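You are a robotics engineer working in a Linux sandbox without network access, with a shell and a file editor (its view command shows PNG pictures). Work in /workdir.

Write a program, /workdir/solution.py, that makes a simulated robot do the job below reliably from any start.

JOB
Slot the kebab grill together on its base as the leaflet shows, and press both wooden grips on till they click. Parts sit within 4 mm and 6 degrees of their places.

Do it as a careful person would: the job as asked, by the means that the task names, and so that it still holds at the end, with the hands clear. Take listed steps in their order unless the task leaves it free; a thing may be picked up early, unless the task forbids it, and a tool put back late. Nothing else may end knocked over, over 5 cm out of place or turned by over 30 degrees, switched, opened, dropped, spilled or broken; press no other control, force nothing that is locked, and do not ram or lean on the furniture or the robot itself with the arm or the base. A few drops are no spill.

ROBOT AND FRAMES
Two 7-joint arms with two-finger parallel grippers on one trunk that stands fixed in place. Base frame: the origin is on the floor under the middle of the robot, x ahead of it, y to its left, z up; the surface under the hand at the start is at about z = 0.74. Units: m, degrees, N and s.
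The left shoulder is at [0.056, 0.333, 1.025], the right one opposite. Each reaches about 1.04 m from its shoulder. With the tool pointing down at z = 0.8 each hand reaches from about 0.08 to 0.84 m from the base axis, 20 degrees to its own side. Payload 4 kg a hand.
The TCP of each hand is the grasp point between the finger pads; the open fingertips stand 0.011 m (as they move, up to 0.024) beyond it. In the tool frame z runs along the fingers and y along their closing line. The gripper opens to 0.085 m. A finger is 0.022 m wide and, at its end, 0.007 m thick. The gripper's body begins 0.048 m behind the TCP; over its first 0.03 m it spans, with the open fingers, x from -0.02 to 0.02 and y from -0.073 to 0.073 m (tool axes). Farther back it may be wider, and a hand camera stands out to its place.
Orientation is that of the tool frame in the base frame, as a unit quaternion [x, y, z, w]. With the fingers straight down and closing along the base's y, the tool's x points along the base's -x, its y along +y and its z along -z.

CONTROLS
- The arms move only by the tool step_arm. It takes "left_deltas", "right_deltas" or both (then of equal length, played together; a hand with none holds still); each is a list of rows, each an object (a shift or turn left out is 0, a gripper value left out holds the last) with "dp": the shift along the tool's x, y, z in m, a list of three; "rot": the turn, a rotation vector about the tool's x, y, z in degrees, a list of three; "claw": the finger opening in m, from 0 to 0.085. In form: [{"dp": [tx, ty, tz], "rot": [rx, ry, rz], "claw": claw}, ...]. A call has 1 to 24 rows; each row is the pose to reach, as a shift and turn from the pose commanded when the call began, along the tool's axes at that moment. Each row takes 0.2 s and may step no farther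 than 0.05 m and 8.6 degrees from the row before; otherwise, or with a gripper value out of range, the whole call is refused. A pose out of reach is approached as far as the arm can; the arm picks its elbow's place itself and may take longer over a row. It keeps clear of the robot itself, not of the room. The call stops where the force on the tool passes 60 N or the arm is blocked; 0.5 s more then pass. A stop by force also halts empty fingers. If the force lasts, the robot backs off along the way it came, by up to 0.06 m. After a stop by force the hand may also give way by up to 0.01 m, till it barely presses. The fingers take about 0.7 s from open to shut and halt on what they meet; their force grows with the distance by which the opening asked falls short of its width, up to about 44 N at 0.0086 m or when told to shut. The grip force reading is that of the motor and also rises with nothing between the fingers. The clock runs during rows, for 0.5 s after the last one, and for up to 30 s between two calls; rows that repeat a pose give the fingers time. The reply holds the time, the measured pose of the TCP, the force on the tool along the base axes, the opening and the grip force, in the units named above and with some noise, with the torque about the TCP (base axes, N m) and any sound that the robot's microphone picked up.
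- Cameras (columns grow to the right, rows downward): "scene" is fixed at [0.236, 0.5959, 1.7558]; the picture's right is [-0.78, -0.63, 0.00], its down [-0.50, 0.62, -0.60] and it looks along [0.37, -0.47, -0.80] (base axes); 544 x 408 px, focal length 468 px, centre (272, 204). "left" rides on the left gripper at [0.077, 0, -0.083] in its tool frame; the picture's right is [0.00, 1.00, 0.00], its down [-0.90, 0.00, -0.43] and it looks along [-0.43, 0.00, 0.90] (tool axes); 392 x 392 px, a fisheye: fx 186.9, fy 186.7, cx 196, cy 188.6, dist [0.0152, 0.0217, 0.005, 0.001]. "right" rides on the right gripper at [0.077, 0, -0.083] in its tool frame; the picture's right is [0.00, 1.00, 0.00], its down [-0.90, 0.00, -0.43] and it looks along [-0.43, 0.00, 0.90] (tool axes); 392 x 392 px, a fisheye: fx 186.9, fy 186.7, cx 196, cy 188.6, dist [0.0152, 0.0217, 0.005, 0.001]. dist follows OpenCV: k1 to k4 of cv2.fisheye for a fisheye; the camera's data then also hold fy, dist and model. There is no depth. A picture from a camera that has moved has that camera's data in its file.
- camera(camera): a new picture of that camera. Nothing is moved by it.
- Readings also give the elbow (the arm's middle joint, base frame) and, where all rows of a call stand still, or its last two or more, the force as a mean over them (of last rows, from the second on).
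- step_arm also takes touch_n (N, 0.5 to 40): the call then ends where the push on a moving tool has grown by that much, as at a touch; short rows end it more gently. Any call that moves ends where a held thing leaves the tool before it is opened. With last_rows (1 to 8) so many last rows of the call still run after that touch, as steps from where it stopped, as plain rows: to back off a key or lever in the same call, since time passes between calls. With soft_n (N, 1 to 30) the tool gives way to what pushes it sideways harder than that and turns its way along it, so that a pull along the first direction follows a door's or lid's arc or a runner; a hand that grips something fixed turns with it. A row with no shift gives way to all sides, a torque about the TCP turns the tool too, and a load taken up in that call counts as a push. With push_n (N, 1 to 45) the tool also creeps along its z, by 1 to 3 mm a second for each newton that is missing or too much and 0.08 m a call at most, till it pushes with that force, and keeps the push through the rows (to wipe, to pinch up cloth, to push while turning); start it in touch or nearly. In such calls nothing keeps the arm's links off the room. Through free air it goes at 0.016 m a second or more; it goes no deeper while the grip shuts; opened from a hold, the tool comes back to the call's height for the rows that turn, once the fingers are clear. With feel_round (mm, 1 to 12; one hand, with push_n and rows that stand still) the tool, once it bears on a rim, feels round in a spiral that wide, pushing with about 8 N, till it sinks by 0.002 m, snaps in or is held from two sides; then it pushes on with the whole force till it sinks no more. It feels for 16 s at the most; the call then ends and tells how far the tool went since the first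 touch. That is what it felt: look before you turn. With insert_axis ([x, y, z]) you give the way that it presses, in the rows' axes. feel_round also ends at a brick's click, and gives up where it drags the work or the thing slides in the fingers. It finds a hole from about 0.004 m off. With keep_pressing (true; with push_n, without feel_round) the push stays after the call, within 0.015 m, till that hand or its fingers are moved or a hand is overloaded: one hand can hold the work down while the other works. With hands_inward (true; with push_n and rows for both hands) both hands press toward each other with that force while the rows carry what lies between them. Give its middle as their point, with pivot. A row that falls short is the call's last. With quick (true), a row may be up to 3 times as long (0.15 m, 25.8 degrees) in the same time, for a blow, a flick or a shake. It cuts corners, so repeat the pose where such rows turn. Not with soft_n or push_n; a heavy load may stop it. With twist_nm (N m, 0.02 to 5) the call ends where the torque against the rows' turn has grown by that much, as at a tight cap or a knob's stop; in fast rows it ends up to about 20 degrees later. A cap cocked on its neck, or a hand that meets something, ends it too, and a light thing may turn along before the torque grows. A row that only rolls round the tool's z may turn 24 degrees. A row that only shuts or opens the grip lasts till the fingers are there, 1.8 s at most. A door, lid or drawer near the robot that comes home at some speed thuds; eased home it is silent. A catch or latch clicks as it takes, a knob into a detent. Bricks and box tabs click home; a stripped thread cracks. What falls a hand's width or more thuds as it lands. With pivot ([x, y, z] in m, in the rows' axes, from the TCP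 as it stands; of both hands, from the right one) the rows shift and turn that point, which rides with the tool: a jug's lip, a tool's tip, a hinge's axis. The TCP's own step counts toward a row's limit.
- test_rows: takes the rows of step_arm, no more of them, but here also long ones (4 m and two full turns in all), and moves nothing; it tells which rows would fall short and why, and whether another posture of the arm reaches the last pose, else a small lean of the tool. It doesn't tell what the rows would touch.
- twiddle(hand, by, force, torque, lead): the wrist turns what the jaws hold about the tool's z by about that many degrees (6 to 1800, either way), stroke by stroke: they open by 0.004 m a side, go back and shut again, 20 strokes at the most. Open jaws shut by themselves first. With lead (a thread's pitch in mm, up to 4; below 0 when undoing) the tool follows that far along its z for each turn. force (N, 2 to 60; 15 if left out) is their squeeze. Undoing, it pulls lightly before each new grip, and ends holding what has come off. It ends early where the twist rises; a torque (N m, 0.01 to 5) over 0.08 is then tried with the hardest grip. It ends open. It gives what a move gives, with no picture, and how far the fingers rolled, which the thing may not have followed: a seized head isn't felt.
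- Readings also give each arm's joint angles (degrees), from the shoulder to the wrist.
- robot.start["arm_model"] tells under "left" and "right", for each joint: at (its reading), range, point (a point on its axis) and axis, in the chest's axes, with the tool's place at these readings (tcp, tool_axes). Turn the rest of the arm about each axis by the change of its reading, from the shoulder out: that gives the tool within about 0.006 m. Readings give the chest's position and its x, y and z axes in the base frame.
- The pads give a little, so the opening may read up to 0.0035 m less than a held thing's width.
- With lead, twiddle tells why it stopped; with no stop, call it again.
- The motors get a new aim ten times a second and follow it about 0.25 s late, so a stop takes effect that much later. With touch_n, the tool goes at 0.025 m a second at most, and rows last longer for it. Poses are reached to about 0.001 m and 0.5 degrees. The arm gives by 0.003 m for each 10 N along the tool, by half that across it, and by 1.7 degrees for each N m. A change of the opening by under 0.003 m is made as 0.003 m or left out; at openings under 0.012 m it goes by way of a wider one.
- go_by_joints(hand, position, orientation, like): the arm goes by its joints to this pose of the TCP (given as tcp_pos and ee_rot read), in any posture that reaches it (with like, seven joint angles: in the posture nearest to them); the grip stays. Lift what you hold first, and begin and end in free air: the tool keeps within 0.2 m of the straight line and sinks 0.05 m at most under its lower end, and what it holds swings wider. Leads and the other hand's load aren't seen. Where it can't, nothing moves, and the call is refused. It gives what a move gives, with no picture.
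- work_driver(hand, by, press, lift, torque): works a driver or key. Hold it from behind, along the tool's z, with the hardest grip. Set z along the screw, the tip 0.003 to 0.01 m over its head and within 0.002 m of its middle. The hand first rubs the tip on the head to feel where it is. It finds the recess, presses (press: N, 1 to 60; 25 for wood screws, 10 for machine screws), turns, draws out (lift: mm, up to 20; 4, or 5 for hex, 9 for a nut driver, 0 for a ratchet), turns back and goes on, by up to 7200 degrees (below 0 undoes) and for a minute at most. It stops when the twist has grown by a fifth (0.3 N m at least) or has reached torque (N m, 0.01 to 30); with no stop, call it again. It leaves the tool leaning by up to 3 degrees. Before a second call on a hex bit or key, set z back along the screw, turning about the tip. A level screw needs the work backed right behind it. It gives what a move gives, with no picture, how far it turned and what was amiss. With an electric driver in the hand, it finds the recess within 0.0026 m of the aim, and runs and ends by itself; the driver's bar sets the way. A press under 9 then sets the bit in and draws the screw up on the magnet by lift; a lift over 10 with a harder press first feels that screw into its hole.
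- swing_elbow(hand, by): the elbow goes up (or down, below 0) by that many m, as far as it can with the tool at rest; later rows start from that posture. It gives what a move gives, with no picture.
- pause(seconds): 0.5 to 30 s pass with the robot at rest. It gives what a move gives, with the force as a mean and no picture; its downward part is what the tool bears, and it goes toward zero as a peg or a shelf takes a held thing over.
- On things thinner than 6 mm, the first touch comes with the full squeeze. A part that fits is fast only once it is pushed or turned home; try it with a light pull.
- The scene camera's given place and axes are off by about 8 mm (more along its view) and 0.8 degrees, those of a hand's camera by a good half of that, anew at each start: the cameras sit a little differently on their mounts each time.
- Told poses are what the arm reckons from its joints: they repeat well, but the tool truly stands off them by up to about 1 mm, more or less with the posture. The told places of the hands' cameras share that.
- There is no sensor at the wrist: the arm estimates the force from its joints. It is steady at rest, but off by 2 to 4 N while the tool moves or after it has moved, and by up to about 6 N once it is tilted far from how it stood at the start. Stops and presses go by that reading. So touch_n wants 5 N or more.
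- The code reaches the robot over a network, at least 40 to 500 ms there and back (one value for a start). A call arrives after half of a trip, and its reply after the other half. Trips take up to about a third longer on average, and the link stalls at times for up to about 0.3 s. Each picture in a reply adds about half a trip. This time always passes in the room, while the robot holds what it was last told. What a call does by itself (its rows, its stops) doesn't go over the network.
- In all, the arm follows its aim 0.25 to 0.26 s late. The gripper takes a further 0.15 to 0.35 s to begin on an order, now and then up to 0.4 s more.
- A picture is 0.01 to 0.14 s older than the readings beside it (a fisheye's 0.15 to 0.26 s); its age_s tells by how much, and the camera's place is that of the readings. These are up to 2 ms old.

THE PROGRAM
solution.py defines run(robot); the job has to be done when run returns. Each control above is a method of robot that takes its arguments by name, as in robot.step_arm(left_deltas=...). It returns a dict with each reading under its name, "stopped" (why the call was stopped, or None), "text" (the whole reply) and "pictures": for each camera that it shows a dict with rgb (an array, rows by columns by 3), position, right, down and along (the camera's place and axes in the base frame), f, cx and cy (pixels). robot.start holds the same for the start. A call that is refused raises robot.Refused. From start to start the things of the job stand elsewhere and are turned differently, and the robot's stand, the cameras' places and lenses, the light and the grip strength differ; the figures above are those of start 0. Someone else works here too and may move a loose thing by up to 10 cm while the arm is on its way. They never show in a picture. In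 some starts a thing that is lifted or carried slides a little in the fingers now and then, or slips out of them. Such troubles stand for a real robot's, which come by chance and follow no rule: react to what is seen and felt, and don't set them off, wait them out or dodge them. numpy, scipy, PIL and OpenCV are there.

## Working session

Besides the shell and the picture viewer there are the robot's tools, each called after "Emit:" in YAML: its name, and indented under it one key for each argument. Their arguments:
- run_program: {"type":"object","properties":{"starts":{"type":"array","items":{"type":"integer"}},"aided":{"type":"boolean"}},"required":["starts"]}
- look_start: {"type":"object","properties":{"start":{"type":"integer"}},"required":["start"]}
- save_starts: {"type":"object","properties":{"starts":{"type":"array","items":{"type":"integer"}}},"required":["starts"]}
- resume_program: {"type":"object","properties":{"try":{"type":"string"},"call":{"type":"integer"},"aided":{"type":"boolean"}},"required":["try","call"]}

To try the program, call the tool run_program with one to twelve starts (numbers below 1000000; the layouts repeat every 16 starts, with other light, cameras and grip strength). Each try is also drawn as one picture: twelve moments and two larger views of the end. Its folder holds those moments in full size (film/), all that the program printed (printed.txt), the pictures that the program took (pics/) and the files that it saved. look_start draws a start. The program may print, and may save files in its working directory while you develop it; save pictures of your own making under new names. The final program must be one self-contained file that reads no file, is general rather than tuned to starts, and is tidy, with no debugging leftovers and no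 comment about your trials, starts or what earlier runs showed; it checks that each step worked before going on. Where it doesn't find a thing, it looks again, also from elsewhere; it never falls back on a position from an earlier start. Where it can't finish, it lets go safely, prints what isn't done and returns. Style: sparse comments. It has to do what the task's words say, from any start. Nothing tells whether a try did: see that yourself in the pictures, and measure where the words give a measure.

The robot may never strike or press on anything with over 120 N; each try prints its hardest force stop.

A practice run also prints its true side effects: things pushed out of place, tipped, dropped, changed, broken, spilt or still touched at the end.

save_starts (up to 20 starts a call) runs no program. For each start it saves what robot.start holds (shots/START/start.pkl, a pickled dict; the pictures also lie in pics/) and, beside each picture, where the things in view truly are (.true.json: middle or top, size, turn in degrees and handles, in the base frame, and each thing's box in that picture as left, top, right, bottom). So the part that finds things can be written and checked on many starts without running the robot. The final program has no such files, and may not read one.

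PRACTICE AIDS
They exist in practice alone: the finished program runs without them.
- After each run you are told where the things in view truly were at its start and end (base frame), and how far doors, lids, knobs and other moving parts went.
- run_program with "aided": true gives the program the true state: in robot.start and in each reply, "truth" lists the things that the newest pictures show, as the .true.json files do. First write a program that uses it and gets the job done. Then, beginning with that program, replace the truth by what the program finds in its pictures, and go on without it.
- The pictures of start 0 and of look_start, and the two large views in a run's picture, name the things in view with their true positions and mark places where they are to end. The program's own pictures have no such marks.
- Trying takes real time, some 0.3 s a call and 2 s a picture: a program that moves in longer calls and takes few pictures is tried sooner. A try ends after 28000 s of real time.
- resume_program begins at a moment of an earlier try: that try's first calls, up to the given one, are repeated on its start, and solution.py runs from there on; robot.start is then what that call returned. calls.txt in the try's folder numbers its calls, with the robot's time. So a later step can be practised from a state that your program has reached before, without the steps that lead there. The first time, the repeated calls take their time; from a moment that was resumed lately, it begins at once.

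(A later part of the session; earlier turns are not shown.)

```bash
cd /workdir && cat src/f_bench.py src/g_hand.py
```

```text
# What is where

AREA = (0.26, 0.92), (-0.6, 0.6)
STATIONS = (0.56, 0.27, 1.08, 0, 20), (0.5, 0.22, 1.0, 100, 5), (0.45, 0.06, 1.0, 10, 25), (0.62, 0.18, 1.0, -130, 0)
RESTS = {BASE: [resting(BASE, floor=6.5)], COAL: [resting(COAL)], SIDE: [resting(SIDE, floor=12)],
         END: [resting(END, floor=12)], GRIP: [resting(GRIP, 90)], GRID: [resting(GRID)]}
# The heights in mm at which a fallen part may come to rest.
FLOORS = {END: (0, 14, 28, 42, 90), SIDE: (0, 14, 28, 42, 52, 90), COAL: (0, 14, 28, 55, 80, 105, 130),
          GRID: range(0, 150, 12), GRIP: (0, 6, 14, 26, 40, 58, 122, 135, 148)}
# How far a fitted part can be off its place: mm along and degrees about its own axes.
PLAY = {END: (0.8, 0.4, 0.2, 1.5, 0.1, 0.2), SIDE: (0.6, 0.5, 0.3, 0.5, 0.15, 0.3), COAL: (1.5, 2, 0.4, 0.5, 0.5, 1),
        GRID: (3, 3, 0.5, 0.5, 0.5, 1.5), GRIP: (1, 2, 1, 2, 1, 0.5)}
BRACED = 0.5, 0.2, 0.2, 0.2, 0.1, 0.2
TURNS = Pose(), HALF_TURN


def fixed(shape, pose):
    return Body(shape, Link(pose))


def centre(body):
    return body.pose(body.shape.middle)


def around(point, distance):
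    return [(k - distance, k + distance) for k in point[:2]]


def hand(tool, gap):
    return tool(np.concatenate(hand_points(round(gap, 3))))


def hand_room(tool, gap, bodies):
    points = hand(tool, gap)
    return room(points, bodies) if points[:, 2].min() > TABLE - 0.003 else 0.0


def footing(part):
    """The frame in which a part's holds are given; for a grip, that of the face on which it lies."""
    if part.shape is not GRIP:
        return part.pose
    R = max((part.pose.R @ rv(turn) for turn in (0 * X, 90 * X, 180 * X, -90 * X, 90 * Y, -90 * Y)), key=lambda R: R[2, 2])
    if not part.tumbled:
        return flat(*centre(part)[:2], TABLE, heading(R[:, 0]))
    return Pose(centre(part) + R[:, 2] * ((part.pose(GRIP.rim) - centre(part)) @ R[:, 2]).min(), R)


def on_end(grip):
    return abs(footing(grip).R[:, 2] @ grip.pose.R[:, 0]) > 0.7


def darkness(views, pose, line, across):
    """The evidence, for or against, of a dark line on a grip in the views that face it."""
    total = 0.0
    for view in views:
        sight = pose.inv()(view.pose.t) - line.mean(0)
        facing = np.cross(X, across) @ sight / norm(sight)
        uv = view.project(pose(line + np.arange(-3.5, 3.6, 0.5)[:, None, None] * MM * across))
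        if facing > 0.3 and view.shows(uv).all():
            light = np.median(np.log(sample(view.image, uv).sum(2) + 0.05), 1)
            dip = (np.minimum(light[:5], light[10:]) - light[5:10]).max()
            total += (min(dip, 0.3) - 0.08) * min(1, 0.15 * facing / norm(sight)) ** 2
    return total


def rolled_right(views, grip, others):
    """Of the four ways a grip can rest on a long face, the one that shows its seam and slot where they are."""
    x = np.arange(-22, 23, 4) * MM
    lines = [(lattice(x, [0.011], [0.016]), -Z), (lattice(x, [-0.011], [0.016]), Z), (lattice(x, [0], [0]), -Y)]
    bodies = []
    for roll in (0, 90, 180, 270):
        pose = footing(grip) * resting(GRIP, roll).shifted(-TABLE * Z)
        body = loosen(Body(GRIP, Link(pose), tumbled=grip.tumbled), 3, 2)
        refit(views, [body], others)
        body.rating = (0.3 * body.score + sum(darkness(views, body.pose, *line) for line in lines)
                       + 0.03 * grip.pose.near(pose, 0.01, 20))
        bodies.append(body)
    return max(bodies, key=lambda body: body.rating)


class Bench:
    """The two arms and what their cameras know of the table."""

    def __init__(self, robot):
        readings = dict(robot.start)
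        self.robot = robot
        self.arms = [Arm(robot, readings, name) for name in ('left', 'right')]
        self.base, self.fitted, self.loose, self.unclicked = None, {}, [], []
        self.furniture, self.doubtful, self.ground = [], [], None

    def other(self, arm):
        return self.arms[arm is self.arms[0]]

    @property
    def grill(self):
        return [self.base, *self.fitted.values()]

    def besides(self, *bodies):
        return [body for body in (*self.grill, *self.loose, *self.furniture) if body and body not in bodies]

    def vacant(self, shape):
        return [place for place in PLACES[shape] if place not in self.fitted]

    def lying(self, shape):
        return [part for part in self.loose if part.shape is shape]

    def enter(self, shape, place):
        self.fitted[place] = Body(shape, self.base.chain[0], Link(place, PLAY[shape]))
        for socket in PLACES[END] * (shape is SIDE):
            self.fitted[socket].chain[1].renew(socket, BRACED)
        return self.fitted[place]

    def look(self, arm):
        picture = self.robot.camera(camera=arm.name)['pictures'][arm.name]
        return View(picture, arm.mount, [(a.pose, a.gap) for a in (arm, self.other(arm))])

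    def tour(self, number):
        """Pictures of the whole table, each time from other spots."""
        views, aside = [], 0.06 * (number > 0) * rz(140 * number) @ X
        for arm in self.arms:
            self.other(arm).park()
            for x, y, z, head, lean in STATIONS:
                arm.travel(Pose(aside + [x, y * arm.side, z], aim(head * arm.side, lean)), claw=0.0)
                views.append(self.look(arm))
        self.arms[-1].park()
        return views

    def find(self, shape, views, others, region=AREA):
        part = search(views, shape, RESTS[shape], region, others)
        return part if part and part.rating > 0.55 else None

    def find_fallen(self, shape, views, region):
        part = self.find(shape, views, self.besides())
        if part and part.rating > 0.8:
            return part
        rests = tumbles(shape, 30 if shape is GRIP else 12, FLOORS[shape])
        region = np.clip(region, self.ground.min(0).T - [[0.04], [0.1]], self.ground.max(0).T + 0.2)
        fallen = search(views, shape, rests, region, self.besides(), tumbled=True)
        return fallen if fallen and fallen.rating > (part.rating + 0.08 if part else 0.6) else part

    def gather(self, views, *shapes):
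        for shape in shapes:
            part = self.find(shape, views, self.besides())
            if not part:
                raise Trouble(f'the {shape.name} is not to be seen')
            self.loose.append(part)

    def survey(self, views):
        """Finds the base and all parts as they are laid out, and corrects the cameras' mounts."""
        self.base, self.loose, self.furniture = self.find(BASE, views, []), [], []
        if not self.base:
            raise Trouble('the base is not to be seen')
        fit(views, [self.base], reaches=(10, 7, 5, 3, 2))
        self.gather(views, SIDE, SIDE, END, END)
        middle = np.mean([centre(plate) for plate in self.loose], 0)
        self.furniture = [fixed(RACK, flat(*middle[:2], TABLE, self.loose[0].pose.yaw))]
        self.gather(views, GRID, COAL, GRIP, GRIP)
        for _ in range(2):
            fit(views, [self.base, *self.loose], reaches=(10, 7, 5, 4, 3, 2))
        for arm in self.arms:
            arm.mount.renew(arm.mount.pose)
        corners = np.concatenate([body.pose(body.shape.rim) for body in self.besides()])
        self.ground = cv2.convexHull(corners[:, :2].astype(np.float32))

    def review(self, views, region):
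        """Keeps the parts that are still where they were and searches for the others."""
        self.locate(self.base, views)
        self.fitted = {place: part for place, part in self.fitted.items() if part.score > 0.3 or part.seen < 40}
        self.loose = [part for part in self.loose if part not in self.doubtful and self.track(part, views) > 0.55]
        for shape in PLACES:
            for _ in range(len(self.vacant(shape)) - len(self.lying(shape))):
                part = self.find_fallen(shape, views, region)
                if not part:
                    break
                homes = [place for place in self.vacant(shape) for turn in TURNS
                         if part.pose.near(self.base.pose * place * turn, 0.003, 3)]
                if homes:
                    self.enter(shape, homes[0])
                    self.unclicked += homes[:shape is GRIP]
                else:
                    self.loose.append(part)
                    self.doubtful.append(part)

    def track(self, part, views, held=()):
        """Refits a part near its known pose and tells how well it matches there."""
        loosen(part, 4, 2)
        bodies = self.grill if part is self.base else [part]
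        refit(views, bodies, [*self.besides(*bodies), *held])
        return part.score

    def locate(self, part, views):
        """Corrects a part's pose; if it has been moved, finds it round about."""
        score = self.track(part, views)
        if score < 0.7:
            others = self.besides(*self.grill) if part is self.base else self.besides(part)
            found = self.find(part.shape, views, others, around(centre(part), 0.15))
            if found and found.rating > score + 0.15:
                turn = HALF_TURN if part is self.base and found.pose.R[:, 0] @ part.pose.R[:, 0] < 0 else Pose()
                part.chain[0].renew(found.pose * turn)
                part.tumbled = False
                self.track(part, views)
            elif score < 0.45:
                raise Trouble(f'the {part.shape.name} is not where it was')
# Taking, carrying and fitting one part

# back: whence the hand comes. felt: the fingertips go on till they touch what lies under them.
Hold = collections.namedtuple('Hold', 'cost tool width opening back felt', defaults=[Z, False])
# hover and mouths: the heights over its place at which a part is sighted, and where it can catch (mm).
# nudges: shifts to try where it catches (mm). slide: how far it may sit off in the fingers.
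Handling = collections.namedtuple('Handling', 'holds hover mouths nudges slide')


def holds(x, y, z, yaw, leans, width, opening, cost=0.0, spare=2.0):
    """Tool poses that put the pads on one spot of a part, the fingertips clear of the table. Lengths in mm."""
    found = []
    for lean in leans:
        sin, cos = math.sin(math.radians(lean)), math.cos(math.radians(lean))
        height = max(z * MM, fingertip(width * MM) * cos + 0.011 * abs(sin) + spare * MM)
        tool = flat(x * MM, y * MM, 0, yaw) * Pose([-0.012 * sin, 0, height], aim(0, lean))
        found.append(Hold(cost + abs(lean) / 20, tool, width * MM, opening * MM))
    return found


def flat_holds(x, z, depths, width, opening, cost=0.0):
    """Pinches of a plate along its height, with the hand over its face and the fingertips so deep past its middle."""
    for yaw, lean, depth in itertools.product((0, 180), (0, -15, 15, -30, 30), depths):
        R = rv(-90 * X) @ aim(yaw, lean)
        reach = (depth - 11 * abs(R[0, 2]) * (depth < 0)) * MM / -R[1, 2] - fingertip(width * MM)
        tool = Pose(MM * np.array([x, 0, z]), R) * Pose(reach * Z)
        yield Hold(cost + abs(lean) / 10 + (max(depths) - depth) / 5, tool, width * MM, opening * MM, -R[:, 2], True)


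def face_holds(*spots):
    """Pinches of a plate by its faces, at spots given by x, z and the turn from up to outward."""
    for (x, z, out), turn, yaw in itertools.product(spots, (-40, -20, 0, 20, 40), (0, 180)):
        R = rv((out + turn) * Y) @ aim(yaw)
        yield Hold(0.5 + abs(turn) / 40, Pose(MM * np.array([x, 0, z]), R), 3 * MM, 24 * MM, -R[:, 2])


CROSS = np.array([(1, 0), (-1, 0), (0, 1), (0, -1)])
PLATE_SLIDE = 4, 0.3, 4, 0.25, 3, 0.2
SLIDES = [Pose([x * MM, 0, z * MM], rv(pitch * Y))
          for x, z, pitch in lattice(range(-12, 13, 3), range(-28, 3, 2), range(-15, 16, 3))]
WIRE_SPOTS = [(x, y, abs(x) / 12 + abs(y) / 40) for x, y in lattice((0, -18, 18, -34, 34), (0, -26.35, 26.35, -52.7, 52.7))]
WIRE_HOLDS = [hold for x, y, cost in WIRE_SPOTS for hold in holds(x, y, 0, 0, [0], 56.2, 70, cost + 0.3, 0.7)]
DEEP_HOLDS = [hold for x, y, cost in WIRE_SPOTS for hold in holds(x, y, 0, 0, range(-30, 31, 15), 56.2, 70, cost, -7)]
HANDLING = {
    END: Handling(holds(0, 0, 134, 0, range(0, 41, 10), 3, 28), 40, (24, 18),
                  [(1.3, 0), (-1.3, 0), (2.6, 0), (-2.6, 0)], PLATE_SLIDE),
    SIDE: Handling([hold for x in (0, -45, 45) for hold in holds(x, 0, 64, 0, range(0, 36, 7), 3, 28, abs(x) / 9)],
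                   88, (74, 40, 34), [(0, 1), (0, -1), (1.5, 0), (-1.5, 0)], PLATE_SLIDE),
    COAL: Handling(holds(0, 0, 36, 0, range(0, 31, 10), 3, 30), 120, (107, 77), 2 * CROSS, (4, 0.5, 3, 0.7, 3, 0.5)),
    GRID: Handling(WIRE_HOLDS + DEEP_HOLDS, 44, (34,), 3 * CROSS, (2, 0.3, 1, 0.4, 1.5, 0.3)),
    GRIP: Handling(holds(0, 0, 27, 0, range(0, 51, 10), 22, 46), 27, (15,),
                   [(0, 0.8), (0, -0.8), (2.5, 0), (-2.5, 0)], (1, 0.3, 2, 0.5, 0.6, 0.3))}

FACE_HOLDS = {END: [*face_holds((0, 140, 0), (76, 100, 45), (76, 70, 90), (70, 12, 135), (0, 32, 180))],
              SIDE: [*face_holds((0, 70, 0), (70, 70, 0), (130, 55, 70), (70, 10, 180), (0, 10, 180))]}
FLAT_HOLDS = {END: [hold for x in (-40, 40) for hold in flat_holds(x, 41, [-2], 3, 20)],
              SIDE: [hold for x in (0, -10, 10) for hold in flat_holds(x, 40, (2.5, 7, 13), 80, 85, abs(x) / 10)]}


class Way:
    """One way to take a part: the arm, the part's pose in the tool and the fingers' openings."""

    def __init__(self, cost, arm, part, tool, hold):
        self.cost, self.arm, self.part = cost, arm, part
        self.width, self.opening, self.felt = hold.width, hold.opening, hold.felt
        self.held, self.back = tool.inv() * part.pose, hold.tool.R.T @ hold.back
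        self.origin = self.goal = None

    def tool(self, pose=None, off=0.0):
        return (pose or self.part.pose) * self.held.inv() * Pose(off * self.back)

    @property
    def gripped(self):
        return abs(self.arm.gap - self.width) < min(self.width - 0.001, 0.0045)


def cheapest(options):
    return min((option for option in options if option[0] < math.inf), key=lambda option: option[0], default=None)


class Hands(Bench):
    def __init__(self, robot):
        super().__init__(robot)
        self.way, self.misses, self.spot = None, [], None

    def ways(self, part, choice=None, obstacles=None):
        obstacles = self.besides(part) if obstacles is None else obstacles
        frame = footing(part)
        for hold, turn in itertools.product(choice or HANDLING[part.shape].holds, TURNS):
            tool = frame * turn * hold.tool
            strains = [arm.strain(tool, tool.shifted(0.025 * Z)) for arm in self.arms]
            stages = (tool, hold.opening), (tool, hold.width), (frame * turn * hold.tool.shifted(0.04 * hold.back), hold.opening)
            clear = min(strains) < math.inf and min(hand_room(*stage, obstacles) for stage in stages)
            if clear > 0.001:
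                cost = hold.cost + max(0.012 / clear - 0.8, 0) + sum(tool.near(miss, 0.015, 15) for miss in self.misses)
                yield from (Way(cost + strain, arm, part, tool, hold)
                            for arm, strain in zip(self.arms, strains) if strain < math.inf)

    def fitting(self, ways, pose):
        """Cost, way and half turn that bring a part to this pose most easily."""
        options = []
        for way, turn in itertools.product(ways, TURNS):
            seat = way.tool(pose * turn)
            hover = seat.shifted(HANDLING[way.part.shape].hover * MM * Z)
            options.append((way.cost + way.arm.strain(seat, hover), way, turn))
        return cheapest(options) or (math.inf, None, None)

    def lookout(self, way):
        """A pose of the hand at which its camera has the part in clear view."""
        options = []
        for turn, lean, y in itertools.product((0, -40, 40), (0, 15, 30), (-0.11, 0.11)):
            R = aim(way.tool().yaw + turn, lean)
            aside = centre(way.part) + y * R[:, 1]
            tool = Pose(aside + R[:, 2] * (CLEAR + 0.05 - aside[2]) / R[2, 2], R)
            span = norm(way.arm.stretch(tool))
            options.append((min(way.arm.strain(tool), 9) + (abs(turn) + lean) / 60 + 2 * abs(span - 0.5), tool))
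        return cheapest(options)[1]

    def sight(self, way):
        """Looks at the part from above and from close by; gives the pose over it, unless it lies otherwise."""
        arm, part, reckoned = way.arm, way.part, way.part.pose
        self.other(arm).park()
        arm.travel(self.lookout(way), way.opening)
        views = [self.look(arm)]
        self.locate(part, views)
        if not part.pose.near(reckoned, 0.015, 10):
            return None
        reckoned, rise = part.pose, (way.held(part.shape.rim) @ way.back).max() + 0.045
        arm.travel(way.tool(off=rise))
        views.append(self.look(arm))
        if self.track(part, views[1:]) < 0.5 or not part.pose.near(reckoned, 0.008, 5):
            self.misses.append(way.tool(reckoned))
            part.chain[0].renew(reckoned)
            return None
        self.track(part, views)
        if part.shape is GRIP and not on_end(part):
            part.chain[0].renew(rolled_right(views, part, self.besides(part)).pose)
        return way.tool(off=rise) if part.pose.near(reckoned, 0.01, 20) else None

    def take(self, way):
        self.way, arm = way, way.arm
        over = self.sight(way)
        if not over:
            return False
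        tool = way.tool()
        arm.go(over, exact=True)
        arm.move(way.tool(off=-0.006 if way.felt else 0.003), step=0.005, touch_n=6 if way.felt else 9)
        if arm.pose.near(tool, 0.007, 3):
            if not way.felt:
                arm.go(tool, exact=True)
            arm.claw(max(way.width - 0.009, 0))
            if way.gripped:
                way.origin = tool
                return True
            arm.claw(way.opening)
        self.misses.append(tool)
        arm.go(over)
        return False

    def carry(self, way, goal, height=None):
        arm, part = way.arm, way.part
        if part in self.loose:
            self.loose.remove(part)
            up = footing(part).R[:, 2]
            arm.go(arm.pose.shifted(0.025 * (up if up[2] > 0.85 else Z)), step=0.008)
        load = np.concatenate([way.held(part.shape.rim), hand(Pose(), way.width)])
        hang = max(-(load @ tool.R[2]).min() for tool in (arm.pose, goal))
        arm.cross(goal, height or CLEAR + max(hang, 0.04), step=0.03)
        if not way.gripped:
            raise Trouble(f'the {part.shape.name} was lost on the way')

    def release(self, way, opening):
        way.origin = None
        way.arm.claw(opening)

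    def vantage(self, way, seat, hover):
        """Where the free hand sees the held part and its place side on, clear of the working arm."""
        watcher, target = self.other(way.arm), (seat * way.held)(way.part.shape.middle)
        worker = np.concatenate([way.arm.outline(tool) for tool in (seat, hover)])
        options = []
        for bearing, distance, side in itertools.product(range(0, 360, 10), (0.16, 0.2, 0.24, 0.3), (-90, 90)):
            out = rz(bearing) @ X
            R = rv(np.cross(Z, out) * 20) @ aim(bearing + side)
            tool = Pose(at(target + distance * out + 0.04 * rz(bearing - side) @ X, CLEAR + 0.04), R)
            cost = watcher.strain(tool) + 4 * abs(np.cross(out, seat.R[:, 1])[2]) + 15 * distance + max(out[0], 0) * 4
            if cost < math.inf:
                clear = norm(watcher.outline(tool)[:, None] - worker, axis=2).min()
                options.append((cost + max(0.17 - clear, 0) * 100 if clear > 0.135 else math.inf, tool))
        if not cheapest(options):
            raise Trouble('the free hand cannot get a view of the place')
        return cheapest(options)[1]

    def aimed_place(self, shape, place):
        """Where a part has to go as the end plates really stand."""
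        nominal = self.base.pose * place
        if shape is END:
            return nominal
        ends = [self.fitted[socket].pose for socket in PLACES[END]]
        height = {SIDE: 0.1, COAL: 0.11, GRID: 0.07, GRIP: 0.15}[shape] * Z
        if shape is GRIP:
            end = ends[PLACES[GRIP].index(place)]
            return flat(*end(height)[:2], nominal.t[2], end.yaw)
        a, b = (end(height) for end in ends)
        return flat(*((a + b) / 2)[:2], self.base.pose.t[2], heading(b - a)) * place

    def watch(self, arm, *held):
        """Pictures from both hands, with the grill refitted to them."""
        views = [self.look(arm), self.look(self.other(arm))]
        views[1].tool.renew(views[1].tool.pose, (1.5, 1.5, 1.5, 0.3, 0.3, 0.3))
        if self.track(self.base, views, held) < 0.5:
            self.locate(self.base, views)
        return views

    def gauge(self, way, place, turn):
        """Sees how the part sits in the fingers; gives the tool pose at which it is home."""
        arm, shape = way.arm, way.part.shape
        views = self.watch(arm, fixed(shape, arm.pose * way.held))
        pivot, slack, tries = Pose(way.held.inv()(0.012 * Z)), HANDLING[shape].slide, []
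        poses = [views[0].tool.pose * way.held * pivot * slid * pivot.inv() for slid in SLIDES]
        match = edge_match(views, shape, np.array([p.R for p in poses]), np.array([p.t for p in poses]))
        for slid in [Pose()] + [SLIDES[k] for k in np.argsort(-match)[:24:3]]:
            part = Body(shape, views[0].tool, Link(way.held * pivot * slid, slack), Link(pivot.inv()))
            refit(views, [part], self.besides())
            part.rating = part.score - 0.1 * bool(tries)
            tries.append(part)
        part = max(tries, key=lambda body: body.rating)
        if part.score < (0.3 if shape is GRIP else 0.5):
            raise Trouble(f'the {shape.name} hangs askew in the fingers')
        fit(views, [part, loosen(self.base, 4, 2), *self.fitted.values()], self.loose, reaches=(4, 2.5, 2))
        way.held = views[0].tool.pose.inv() * part.pose
        return arm.pose * views[0].tool.pose.inv() * way.tool(self.aimed_place(shape, place) * turn)

    def lower(self, way, seat):
        """Feels the part down into its place in small steps; where it catches, tries again a little aside."""
        arm, handling = way.arm, HANDLING[way.part.shape]
        nudges = [(seat * way.held).R @ at(nudge, 0) * MM for nudge in handling.nudges]
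        height, aside = handling.mouths[0] + 6, np.zeros(3)
        arm.go(seat.shifted((height + 2) * MM * Z), step=0.01, exact=True)
        arm.shift(-2 * MM * Z)
        free = arm.push
        while height > 0:
            ahead = max(mouth for mouth in (*handling.mouths, 3) if mouth < height + 6)
            step = np.clip(height - ahead - 3, 2, 8)
            arm.shift(-step * MM * Z)
            height -= step
            if arm.push - free > 3.5:
                if height <= 8 or not nudges:
                    break
                arm.shift(8 * MM * Z)
                arm.shift(nudges[0] - aside)
                arm.shift(-2 * MM * Z)
                height, aside = height + 6, nudges.pop(0)
        return height <= 8

    def insert(self, way, place):
        """Brings the held part over its place and into it, watched by the other hand."""
        arm, watcher, up = way.arm, self.other(way.arm), HANDLING[way.part.shape].hover * MM * Z
        turn = self.fitting([way], self.base.pose * place)[2] or Pose()
        seat = way.tool(self.base.pose * place * turn)
        for _ in range(6):
            hover = seat.shifted(up)
            if not all(arm.eased(tool).near(tool, 1, 1) for tool in (seat, hover)):
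                raise Trouble('the grill is out of reach')
            if way.part in self.loose or not hover.near(arm.pose, 0.025, 12):
                watcher.park()
                self.carry(way, hover)
                watcher.travel(self.vantage(way, seat, hover), 0.0)
            arm.go(hover, step=0.01, exact=True)
            seat = self.gauge(way, place, turn)
            if seat.shifted(up).near(hover, 0.006, 2):
                base = self.base.pose
                if self.lower(way, seat) and self.watch(arm) and base.near(self.base.pose, 0.008, 3):
                    return
                arm.go(raised(arm.pose, hover.t[2]), step=0.005)
        raise Trouble(f'the {way.part.shape.name} does not go in')

    def press(self, arm, limit):
        """Pushes straight down, harder and harder, till the grip clicks."""
        start, free, arm.heard = arm.pose, arm.push, ''
        for _ in range(30):
            if 'snap' in arm.heard or arm.push - free > limit or arm.pose.t[2] < start.t[2] - 0.012:
                break
            arm.shift(at(0.5 * (start.t - arm.pose.t), -0.002))
        arm.shift(max(arm.push - free, 0) * 0.0004 * Z)
        return 'snap' in arm.heard

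    def install(self, way, place):
        arm, shape = way.arm, way.part.shape
        self.insert(way, place)
        clicked = shape is not GRIP or self.press(arm, 30)
        self.release(way, way.width + 0.014)
        arm.go(raised(arm.pose, CLEAR + 0.04), step=0.02, exact=True)
        part = self.enter(shape, place)
        self.watch(arm)
        if part.score < (0.6 if shape is GRID else 0.4) or not part.pose.near(self.base.pose * place, 0.004, 5):
            del self.fitted[place]
            raise Trouble(f'the {shape.name} does not sit right')
        self.unclicked += [] if clicked else [place]
        self.other(arm).park()

    def click(self, place):
        """Presses a grip home with shut fingers."""
        top = self.fitted[place].pose(0.026 * Z)
        options = []
        for arm, head, lean in itertools.product(self.arms, range(0, 360, 15), (0, 15, 30, 45)):
            R = aim(head, lean)
            tool = Pose(top - R @ [-0.011 * (lean > 0), 0, fingertip(0)], R)
            options.append((min(arm.strain(tool, tool.shifted(0.02 * Z)), 99) + lean / 10, arm, tool))
        _, arm, tool = cheapest(options)
        self.other(arm).park()
        arm.travel(tool.shifted(0.03 * Z), 0.0)
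        arm.sink(tool)
        clicked = self.press(arm, 48)
        arm.go(tool.shifted(0.04 * Z))
        if not clicked:
            raise Trouble('a grip did not click')
        self.unclicked.remove(place)

    def let_go(self):
        """Puts back what is still held and parks both hands."""
        way, self.way = self.way, None
        if way:
            with contextlib.suppress(Trouble, self.robot.Refused):
                self.other(way.arm).park()
                if way.origin and way.gripped:
                    self.carry(way, way.origin.shifted(0.05 * Z))
                    way.arm.go(way.origin.shifted(0.02 * Z), step=0.008)
                    way.arm.sink(way.origin)
            self.spot = centre(way.part) if way.part in self.loose else way.arm.pose.t
            self.doubtful.append(way.part)
            if way.origin and way.gripped:
                self.release(way, way.opening)
        for arm in self.arms:
            with contextlib.suppress(Trouble, self.robot.Refused):
                arm.park()
```

```bash
cd /workdir && cat src/h_job.py
```

```text
# The job

RIM_HOLDS = [hold for spot in [(x, y, 42, 0) for x in range(-80, 81, 20) for y in (-88.4, 88.4)]
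             + [(x, y, 42, 90) for x in (-148.5, 148.5) for y in (-20, 0, 20)]
             for hold in holds(*spot, (0, 15, 30, 45), 3, 24)]
HANDLE_HOLDS = [hold for x in (-76.6, 76.6) for hold in holds(x, 0, 40, 90, (0, 15, 30, 45), 13, 35)]
ROLL_HOLDS = holds(0, 0, 0, 90, [-25], 76, 85)
TOPPLE_HOLDS = holds(7, 0, 55, 0, [-25], 24, 46) + holds(0, 7, 55, 90, [-25], 24, 46)
PASSES = lattice((0.48, 0.58), (-0.1, 0.05, 0.2), range(0, 360, 30), (0, -25, 25, -50, 50), (0, -45, 45, -90, 90))


def grip_holds(grip):
    """All holds that serve to move a grip about, also where it lies close to something."""
    if on_end(grip):
        return holds(0, 0, 68, 0, range(0, 46, 15), 24, 42) + holds(0, 0, 68, 90, range(0, 46, 15), 24, 42)
    width = 26 if 45 < grip.pose.tilt < 135 else 22
    return (holds(0, 0, 27, 0, range(0, 51, 10), width, 46) + holds(0, 0, 0, 90, range(-30, 46, 15), 76, 85, 3)
            + [hold for x in (-24, 24) for hold in holds(x, 0, 27, 0, range(-45, 46, 15), width, 40, 3)])


class Job(Hands):
    def spots(self, grip, obstacles):
        """Free poses for a grip on the table as it is rolled now: roomy, near and well away from the edge first."""
        found = []
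        for point in lattice(np.arange(0.3, 0.72, 0.025), np.arange(-0.5, 0.35, 0.025)):
            depth = cv2.pointPolygonTest(self.ground, tuple(point), True)
            clear = room(at(point, TABLE + 0.02)[None], obstacles)
            if depth > 0.02 and clear > 0.03:
                found.append((0.3 * norm(point - centre(grip)[:2]) - 3 * min(clear, 0.12) - min(depth, 0.12), *point))
        for (_, x, y), yaw in itertools.product(sorted(found), range(0, 360, 30)):
            pose = flat(x, y, TABLE, yaw) * footing(grip).inv() * grip.pose
            if room(pose(GRIP.hull), obstacles) > 0.018:
                yield fixed(GRIP, pose)

    def setting(self, grip, wanted, obstacles):
        """A way to move a grip to a spot that is as wanted, else to one that both arms reach."""
        def shared(spot):
            return len({way.arm for way in self.ways(spot, grip_holds(spot)[:6], obstacles) if way.cost < 1.5}) == 2

        ways = sorted(self.ways(grip, grip_holds(grip)), key=lambda way: way.cost)[:6]
        for test in (wanted, shared) if ways else ():
            for spot in self.spots(grip, obstacles):
                able = [way for way in ways if way.arm.strain(way.tool(spot.pose)) < 1.5]
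                for way in able if able and test(spot) else ():
                    if hand_room(way.tool(spot.pose), way.opening, self.besides(grip)) > 0.008:
                        way.goal = spot.pose
                        return way
        return None

    def rolling(self, grip, obstacles, limit=2.0):
        """A way to give a grip a quarter turn toward upright."""
        options = []
        for way in () if grip.tumbled else self.ways(grip, TOPPLE_HOLDS if on_end(grip) else ROLL_HOLDS, obstacles):
            forward = rz(way.tool().yaw) @ X
            R = rv(90 * np.cross(forward, Z)) @ grip.pose.R
            way.goal = Pose(at(centre(grip) - R @ GRIP.middle, TABLE - (GRIP.rim @ R[2]).min()), R)
            tools = way.tool(), way.tool(way.goal), way.tool(way.goal).shifted(0.04 * Z)
            cost = way.arm.strain(*tools)
            if (forward @ grip.pose.R[:, 2] > -0.5 and cost < limit
                    and min(hand_room(tool, way.opening, obstacles) for tool in tools) > 0.03):
                options.append((cost + way.cost, way))
        return options and cheapest(options)[1]

    def headroom(self, way, goal):
        """The lowest height at which hand and grip pass everything on their way."""
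        arm, obstacles = way.arm, self.besides(way.part)
        for height in np.arange(max(arm.pose.t[2], goal.t[2]) + 0.03, CLEAR + 0.05, 0.015):
            tools = map(arm.eased, arm.path(raised(arm.pose, height), raised(goal, height), 0.02))
            if all(min(hand_room(tool, way.width, obstacles), room((tool * way.held)(GRIP.hull), obstacles)) > 0.018
                   for tool in tools):
                return height
        return None

    def relay(self, way):
        """Puts a grip down again at the way's goal."""
        if self.take(way):
            arm, goal = way.arm, way.tool(way.goal)
            self.carry(way, goal.shifted(0.02 * Z), self.headroom(way, goal))
            arm.sink(goal)
            self.release(way, way.opening)
            self.loose.append(fixed(GRIP, way.goal))
            arm.go(arm.pose.shifted(0.04 * Z), step=0.02)

    def advance_grip(self):
        """Fits a grip that stands upright in reach, or else brings one a step nearer to that."""
        def fitting(grip):
            options = [(*self.fitting(self.ways(grip, obstacles=obstacles), self.base.pose * place), place)
                       for place in self.vacant(GRIP)]
            return cheapest(option for option in options if option[0] < 7)

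        for grip in sorted(self.lying(GRIP)[::-1], key=lambda grip: grip.pose.tilt > 45):
            obstacles = self.besides(grip)
            if grip.pose.tilt > 45:
                way = self.rolling(grip, obstacles) or self.setting(
                    grip, lambda spot: self.rolling(spot, obstacles, 0.8), obstacles)
            elif option := fitting(grip):
                return self.take(option[1]) and self.install(option[1], option[3])
            else:
                way = self.setting(grip, fitting, obstacles)
            if way:
                return self.relay(way)
        raise Trouble('no grip is in reach')

    def worst_strain(self, base, ways):
        """The strain of the hardest step that is left, were the base at this pose."""
        worst = 0.0
        for shape, parts in ways.items():
            table = [[self.fitting(part, base * place)[0] for place in self.vacant(shape)] for part in parts]
            worst = max(worst, min(max((row[k] for k, row in enumerate(rows)), default=0)
                                   for rows in itertools.permutations(table)))
            if worst == math.inf:
                break
        return worst

    def nearer(self, part, strain, obstacles):
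        """If the strain is too much where a part lies, the nearest free pose at which it is not."""
        options = [(strain(part.pose) - 0.7, None)]
        for d in sorted(lattice(np.arange(-0.2, 0.021, 0.01), np.arange(-0.1, 0.101, 0.01), [0]), key=norm):
            if options[-1][0] < 2.2 + 10 * norm(d):
                break
            goal = part.pose.shifted(d)
            if norm(d) > 0.015 and room(goal(part.shape.hull), obstacles) > 0.012:
                options.append((strain(goal) + 10 * norm(d), goal))
        return (cheapest(options) or [None, None])[1]

    def base_goal(self):
        ways = {shape: [list(self.ways(part, obstacles=[])) for part in self.lying(shape)] for shape in (END, SIDE, COAL)}
        for shape, choice in (GRID, WIRE_HOLDS), (GRIP, HANDLING[GRIP].holds):
            anywhere = [Way(hold.cost, self.arms[1], fixed(shape, Pose()), hold.tool, hold) for hold in choice]
            ways[shape] = [anywhere] * len(PLACES[shape])
        for part in itertools.chain(*ways.values()):
            least = min((way.cost for way in part), default=0)
            for way in part:
                way.cost = 0.5 * (way.cost - least)
        obstacles = [body for body in self.besides(*self.grill) if body.shape is not GRIP]
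        return self.nearer(self.base, lambda pose: self.worst_strain(pose, ways), obstacles)

    def grid_goal(self, grid):
        def strain(pose):
            return min((way.cost for way in self.ways(fixed(GRID, pose), WIRE_HOLDS, [])), default=math.inf)

        return grid.pose.t[2] < TABLE + 0.005 and grid.pose.tilt < 3 and self.nearer(grid, strain, self.besides(grid))

    def drag(self, part, goal, choice):
        """Slides a part over the table, pinching it where the pull passes near its middle."""
        pull = at(goal.t - part.pose.t, 0)
        options = []
        for way in self.ways(part, choice):
            lever = way.tool()(0.012 * Z) - centre(part)
            options.append((way.cost + way.arm.strain(way.tool(goal)) + 60 * abs(np.cross(lever, pull)[2]) / norm(pull)
                            + (lever @ pull < 0), way))
        if not cheapest(options):
            raise Trouble(f'the {part.shape.name} is out of reach')
        way = cheapest(options)[1]
        if self.take(way):
            way.origin = None
            try:
                way.arm.go(way.arm.pose.shifted(pull), step=0.008)
            finally:
                self.release(way, way.opening)
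            part.chain[0].renew(part.pose.shifted(pull))
            way.arm.travel(self.lookout(way))
            self.locate(part, [self.look(way.arm)])

    def make_room(self):
        """One step toward having the base in reach and no grip in its way; true once that is so."""
        goal = self.base_goal()
        swept = [fixed(BASE, Pose(t, self.base.pose.R))
                 for t in np.linspace(self.base.pose.t, (goal or self.base.pose).t, 4)]
        built = [fixed(shape, swept[-1].pose * place) for shape in PLACES for place in PLACES[shape]]

        def clear(grip):
            ways = self.ways(grip, grip_holds(grip), [swept[-1], *built, *self.furniture])
            return room(grip.pose(GRIP.hull), swept) > (0.015 if goal else 0) and any(way.cost < 2.5 for way in ways)

        for grip in self.lying(GRIP):
            way = not clear(grip) and self.setting(grip, clear, swept + built + self.besides(grip))
            if way:
                return self.relay(way)
        return not goal or self.drag(self.base, goal, RIM_HOLDS)

    def placing(self, ways):
        """Cost, way and vacant place of the easiest fitting."""
        options = [(*self.fitting([way], self.base.pose * place)[:2], place)
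                   for way in ways if way.held.R[2, 2] < -0.6 for place in self.vacant(way.part.shape)]
        return cheapest(options) or (math.inf, None, None)

    def passing(self, way):
        """Cost and way for the other hand to take a held plate over, at a pose in the air."""
        shape, taker, takings, options = way.part.shape, self.other(way.arm), [], []
        giver = KDTree(hand(way.held.inv(), way.opening))
        for choice, turn in itertools.product((HANDLING[shape].holds, FACE_HOLDS[shape]), TURNS):
            for hold in choice:
                onward = Way(hold.cost, taker, fixed(shape, Pose()), turn * hold.tool, hold)
                clear = min(giver.query(hand(onward.tool(off=off), hold.opening))[0].min() for off in (0, 0.03, 0.06))
                cost = 15 + hold.cost if choice is FACE_HOLDS[shape] else self.placing([onward])[0]
                if clear > 0.012 and cost < math.inf:
                    takings.append((cost + 100 * max(0.025 - clear, 0), onward))
        takings = sorted(takings, key=lambda taking: taking[0])[:8]
        for x, y, yaw, tip, spin in PASSES:
            R = rz(yaw) @ rv(tip * X) @ rv(spin * Y)
            pose = Pose([x, y, CLEAR - (shape.rim @ R[2]).min()] - at(R @ shape.middle, 0), R)
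            tool = way.tool(pose)
            twist = abs(np.cross(pose(shape.middle) - tool.t, Z) @ tool.R[:, 1])
            strain = way.arm.strain(tool, way.tool(pose, 0.08)) + 40 * twist + (angle(tool.R[:, 2], -Z) / 70) ** 2
            for cost, onward in takings if strain < 6 else ():
                other = onward.tool(pose)
                cost += strain + taker.strain(other, onward.tool(pose, 0.1)) + (angle(other.R[:, 2], -Z) / 70) ** 2
                if cost < math.inf:
                    clear = norm(way.arm.outline(tool)[3:, None] - taker.outline(other)[3:], axis=2).min()
                    crossed = max(0, 0.1 + way.arm.side * (tool.R[1, 2] - other.R[1, 2]))
                    options.append((cost + 5 * crossed if clear > 0.135 else math.inf, onward, pose))
        cost, onward, pose = cheapest(options) or (math.inf, None, None)
        if onward:
            onward.part = Body(shape, Link(pose), tumbled=True)
        return cost, onward

    def hand_over(self, way, onward):
        giver, taker, part = way.arm, onward.arm, onward.part
        self.carry(way, way.tool(part.pose))
        taker.travel(onward.tool(off=0.1), onward.opening)
        views = [self.look(taker), self.look(giver)]
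        if self.track(part, views) < 0.5:
            raise Trouble(f'the {part.shape.name} hangs askew in the fingers')
        taker.go(onward.tool(off=0.06), onward.tool(), step=0.008)
        taker.claw(0.0)
        if not onward.gripped:
            taker.claw(onward.opening)
            taker.go(onward.tool(off=0.1), step=0.008)
            raise Trouble(f'the {part.shape.name} could not be handed over')
        self.release(way, way.opening)
        self.way = onward
        giver.go(giver.pose * Pose(0.1 * way.back), step=0.01)

    def rescue(self, part):
        """Takes a fallen plate as it lies and passes it from hand to hand till it can be fitted."""
        ways = sorted(self.ways(part, FACE_HOLDS[part.shape] + FLAT_HOLDS[part.shape]), key=lambda way: way.cost)
        option = cheapest((way.cost + self.passing(way)[0], way) for way in ways[:6])
        if not option:
            raise Trouble(f'the {part.shape.name} lies where it cannot be taken')
        way = option[1]
        if not self.take(way):
            return None
        for _ in range(2):
            onward = self.passing(way)[1]
            if not onward:
                break
            self.hand_over(way, onward)
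            way = onward
            way.origin = way.tool(flat(*centre(part)[:2], TABLE + 0.03, way.part.pose.yaw))
            cost, _, place = self.placing([way])
            if cost < math.inf:
                return self.install(way, place)
        raise Trouble(f'the {part.shape.name} cannot be brought into a fitting hold')

    def step(self):
        """Does the next thing that the leaflet calls for, or what has to come before it."""
        if self.unclicked:
            return self.click(self.unclicked[0])
        shape = next(shape for shape in PLACES if self.vacant(shape))
        if not self.lying(shape):
            raise Trouble(f'the {shape.name} is not to be seen')
        if not self.fitted and not self.make_room():
            return None
        if shape is GRIP:
            return self.advance_grip()
        if shape is GRID and (goal := self.grid_goal(*self.lying(GRID))):
            return self.drag(*self.lying(GRID), goal, HANDLE_HOLDS)
        for part in self.lying(shape):
            if part.tumbled and shape in FACE_HOLDS and self.placing(self.ways(part))[0] > 8:
                return self.rescue(part)
        table = {(part, place): self.fitting(self.ways(part), self.base.pose * place)
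                 for part in self.lying(shape) for place in self.vacant(shape)}
        options = [(cost - 9 * part.tumbled + sum(min(table[key][0], 20) for key in table if not {part, place} & {*key}),
                    way, place) for (part, place), (cost, way, _) in table.items()]
        if not cheapest(options):
            raise Trouble(f'the {shape.name} is out of reach')
        _, way, place = cheapest(options)
        return self.take(way) and self.install(way, place)

    def undone(self):
        return ([f'{shape.name} not fitted' for shape in PLACES for _ in self.vacant(shape)]
                + ['wooden grip not clicked home'] * len(self.unclicked))

    def work(self, attempt, setbacks):
        views = self.tour(attempt)
        if self.ground is None:
            self.survey(views)
        else:
            self.review(views, around(self.spot, 0.14 + 0.04 * setbacks) if self.spot is not None else AREA)
        idle = 0
        while left := self.undone():
            self.step()
            idle = idle + 1 if self.undone() == left else 0
            if idle > 12:
                raise Trouble('the work makes no headway')


def run(robot):
    job, setbacks = Job(robot), 0
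    for attempt in itertools.count():
        left = job.undone()
        try:
            job.work(attempt, setbacks)
        except (Trouble, robot.Refused) as trouble:
            print(f'Setback: {trouble}')
        finally:
            job.let_go()
        setbacks = setbacks + 1 if job.undone() == left else 1
        if not job.undone() or setbacks > 5:
            break
    print('Not done: ' + ', '.join(job.undone()) if job.undone() else 'The grill is put together.')
```

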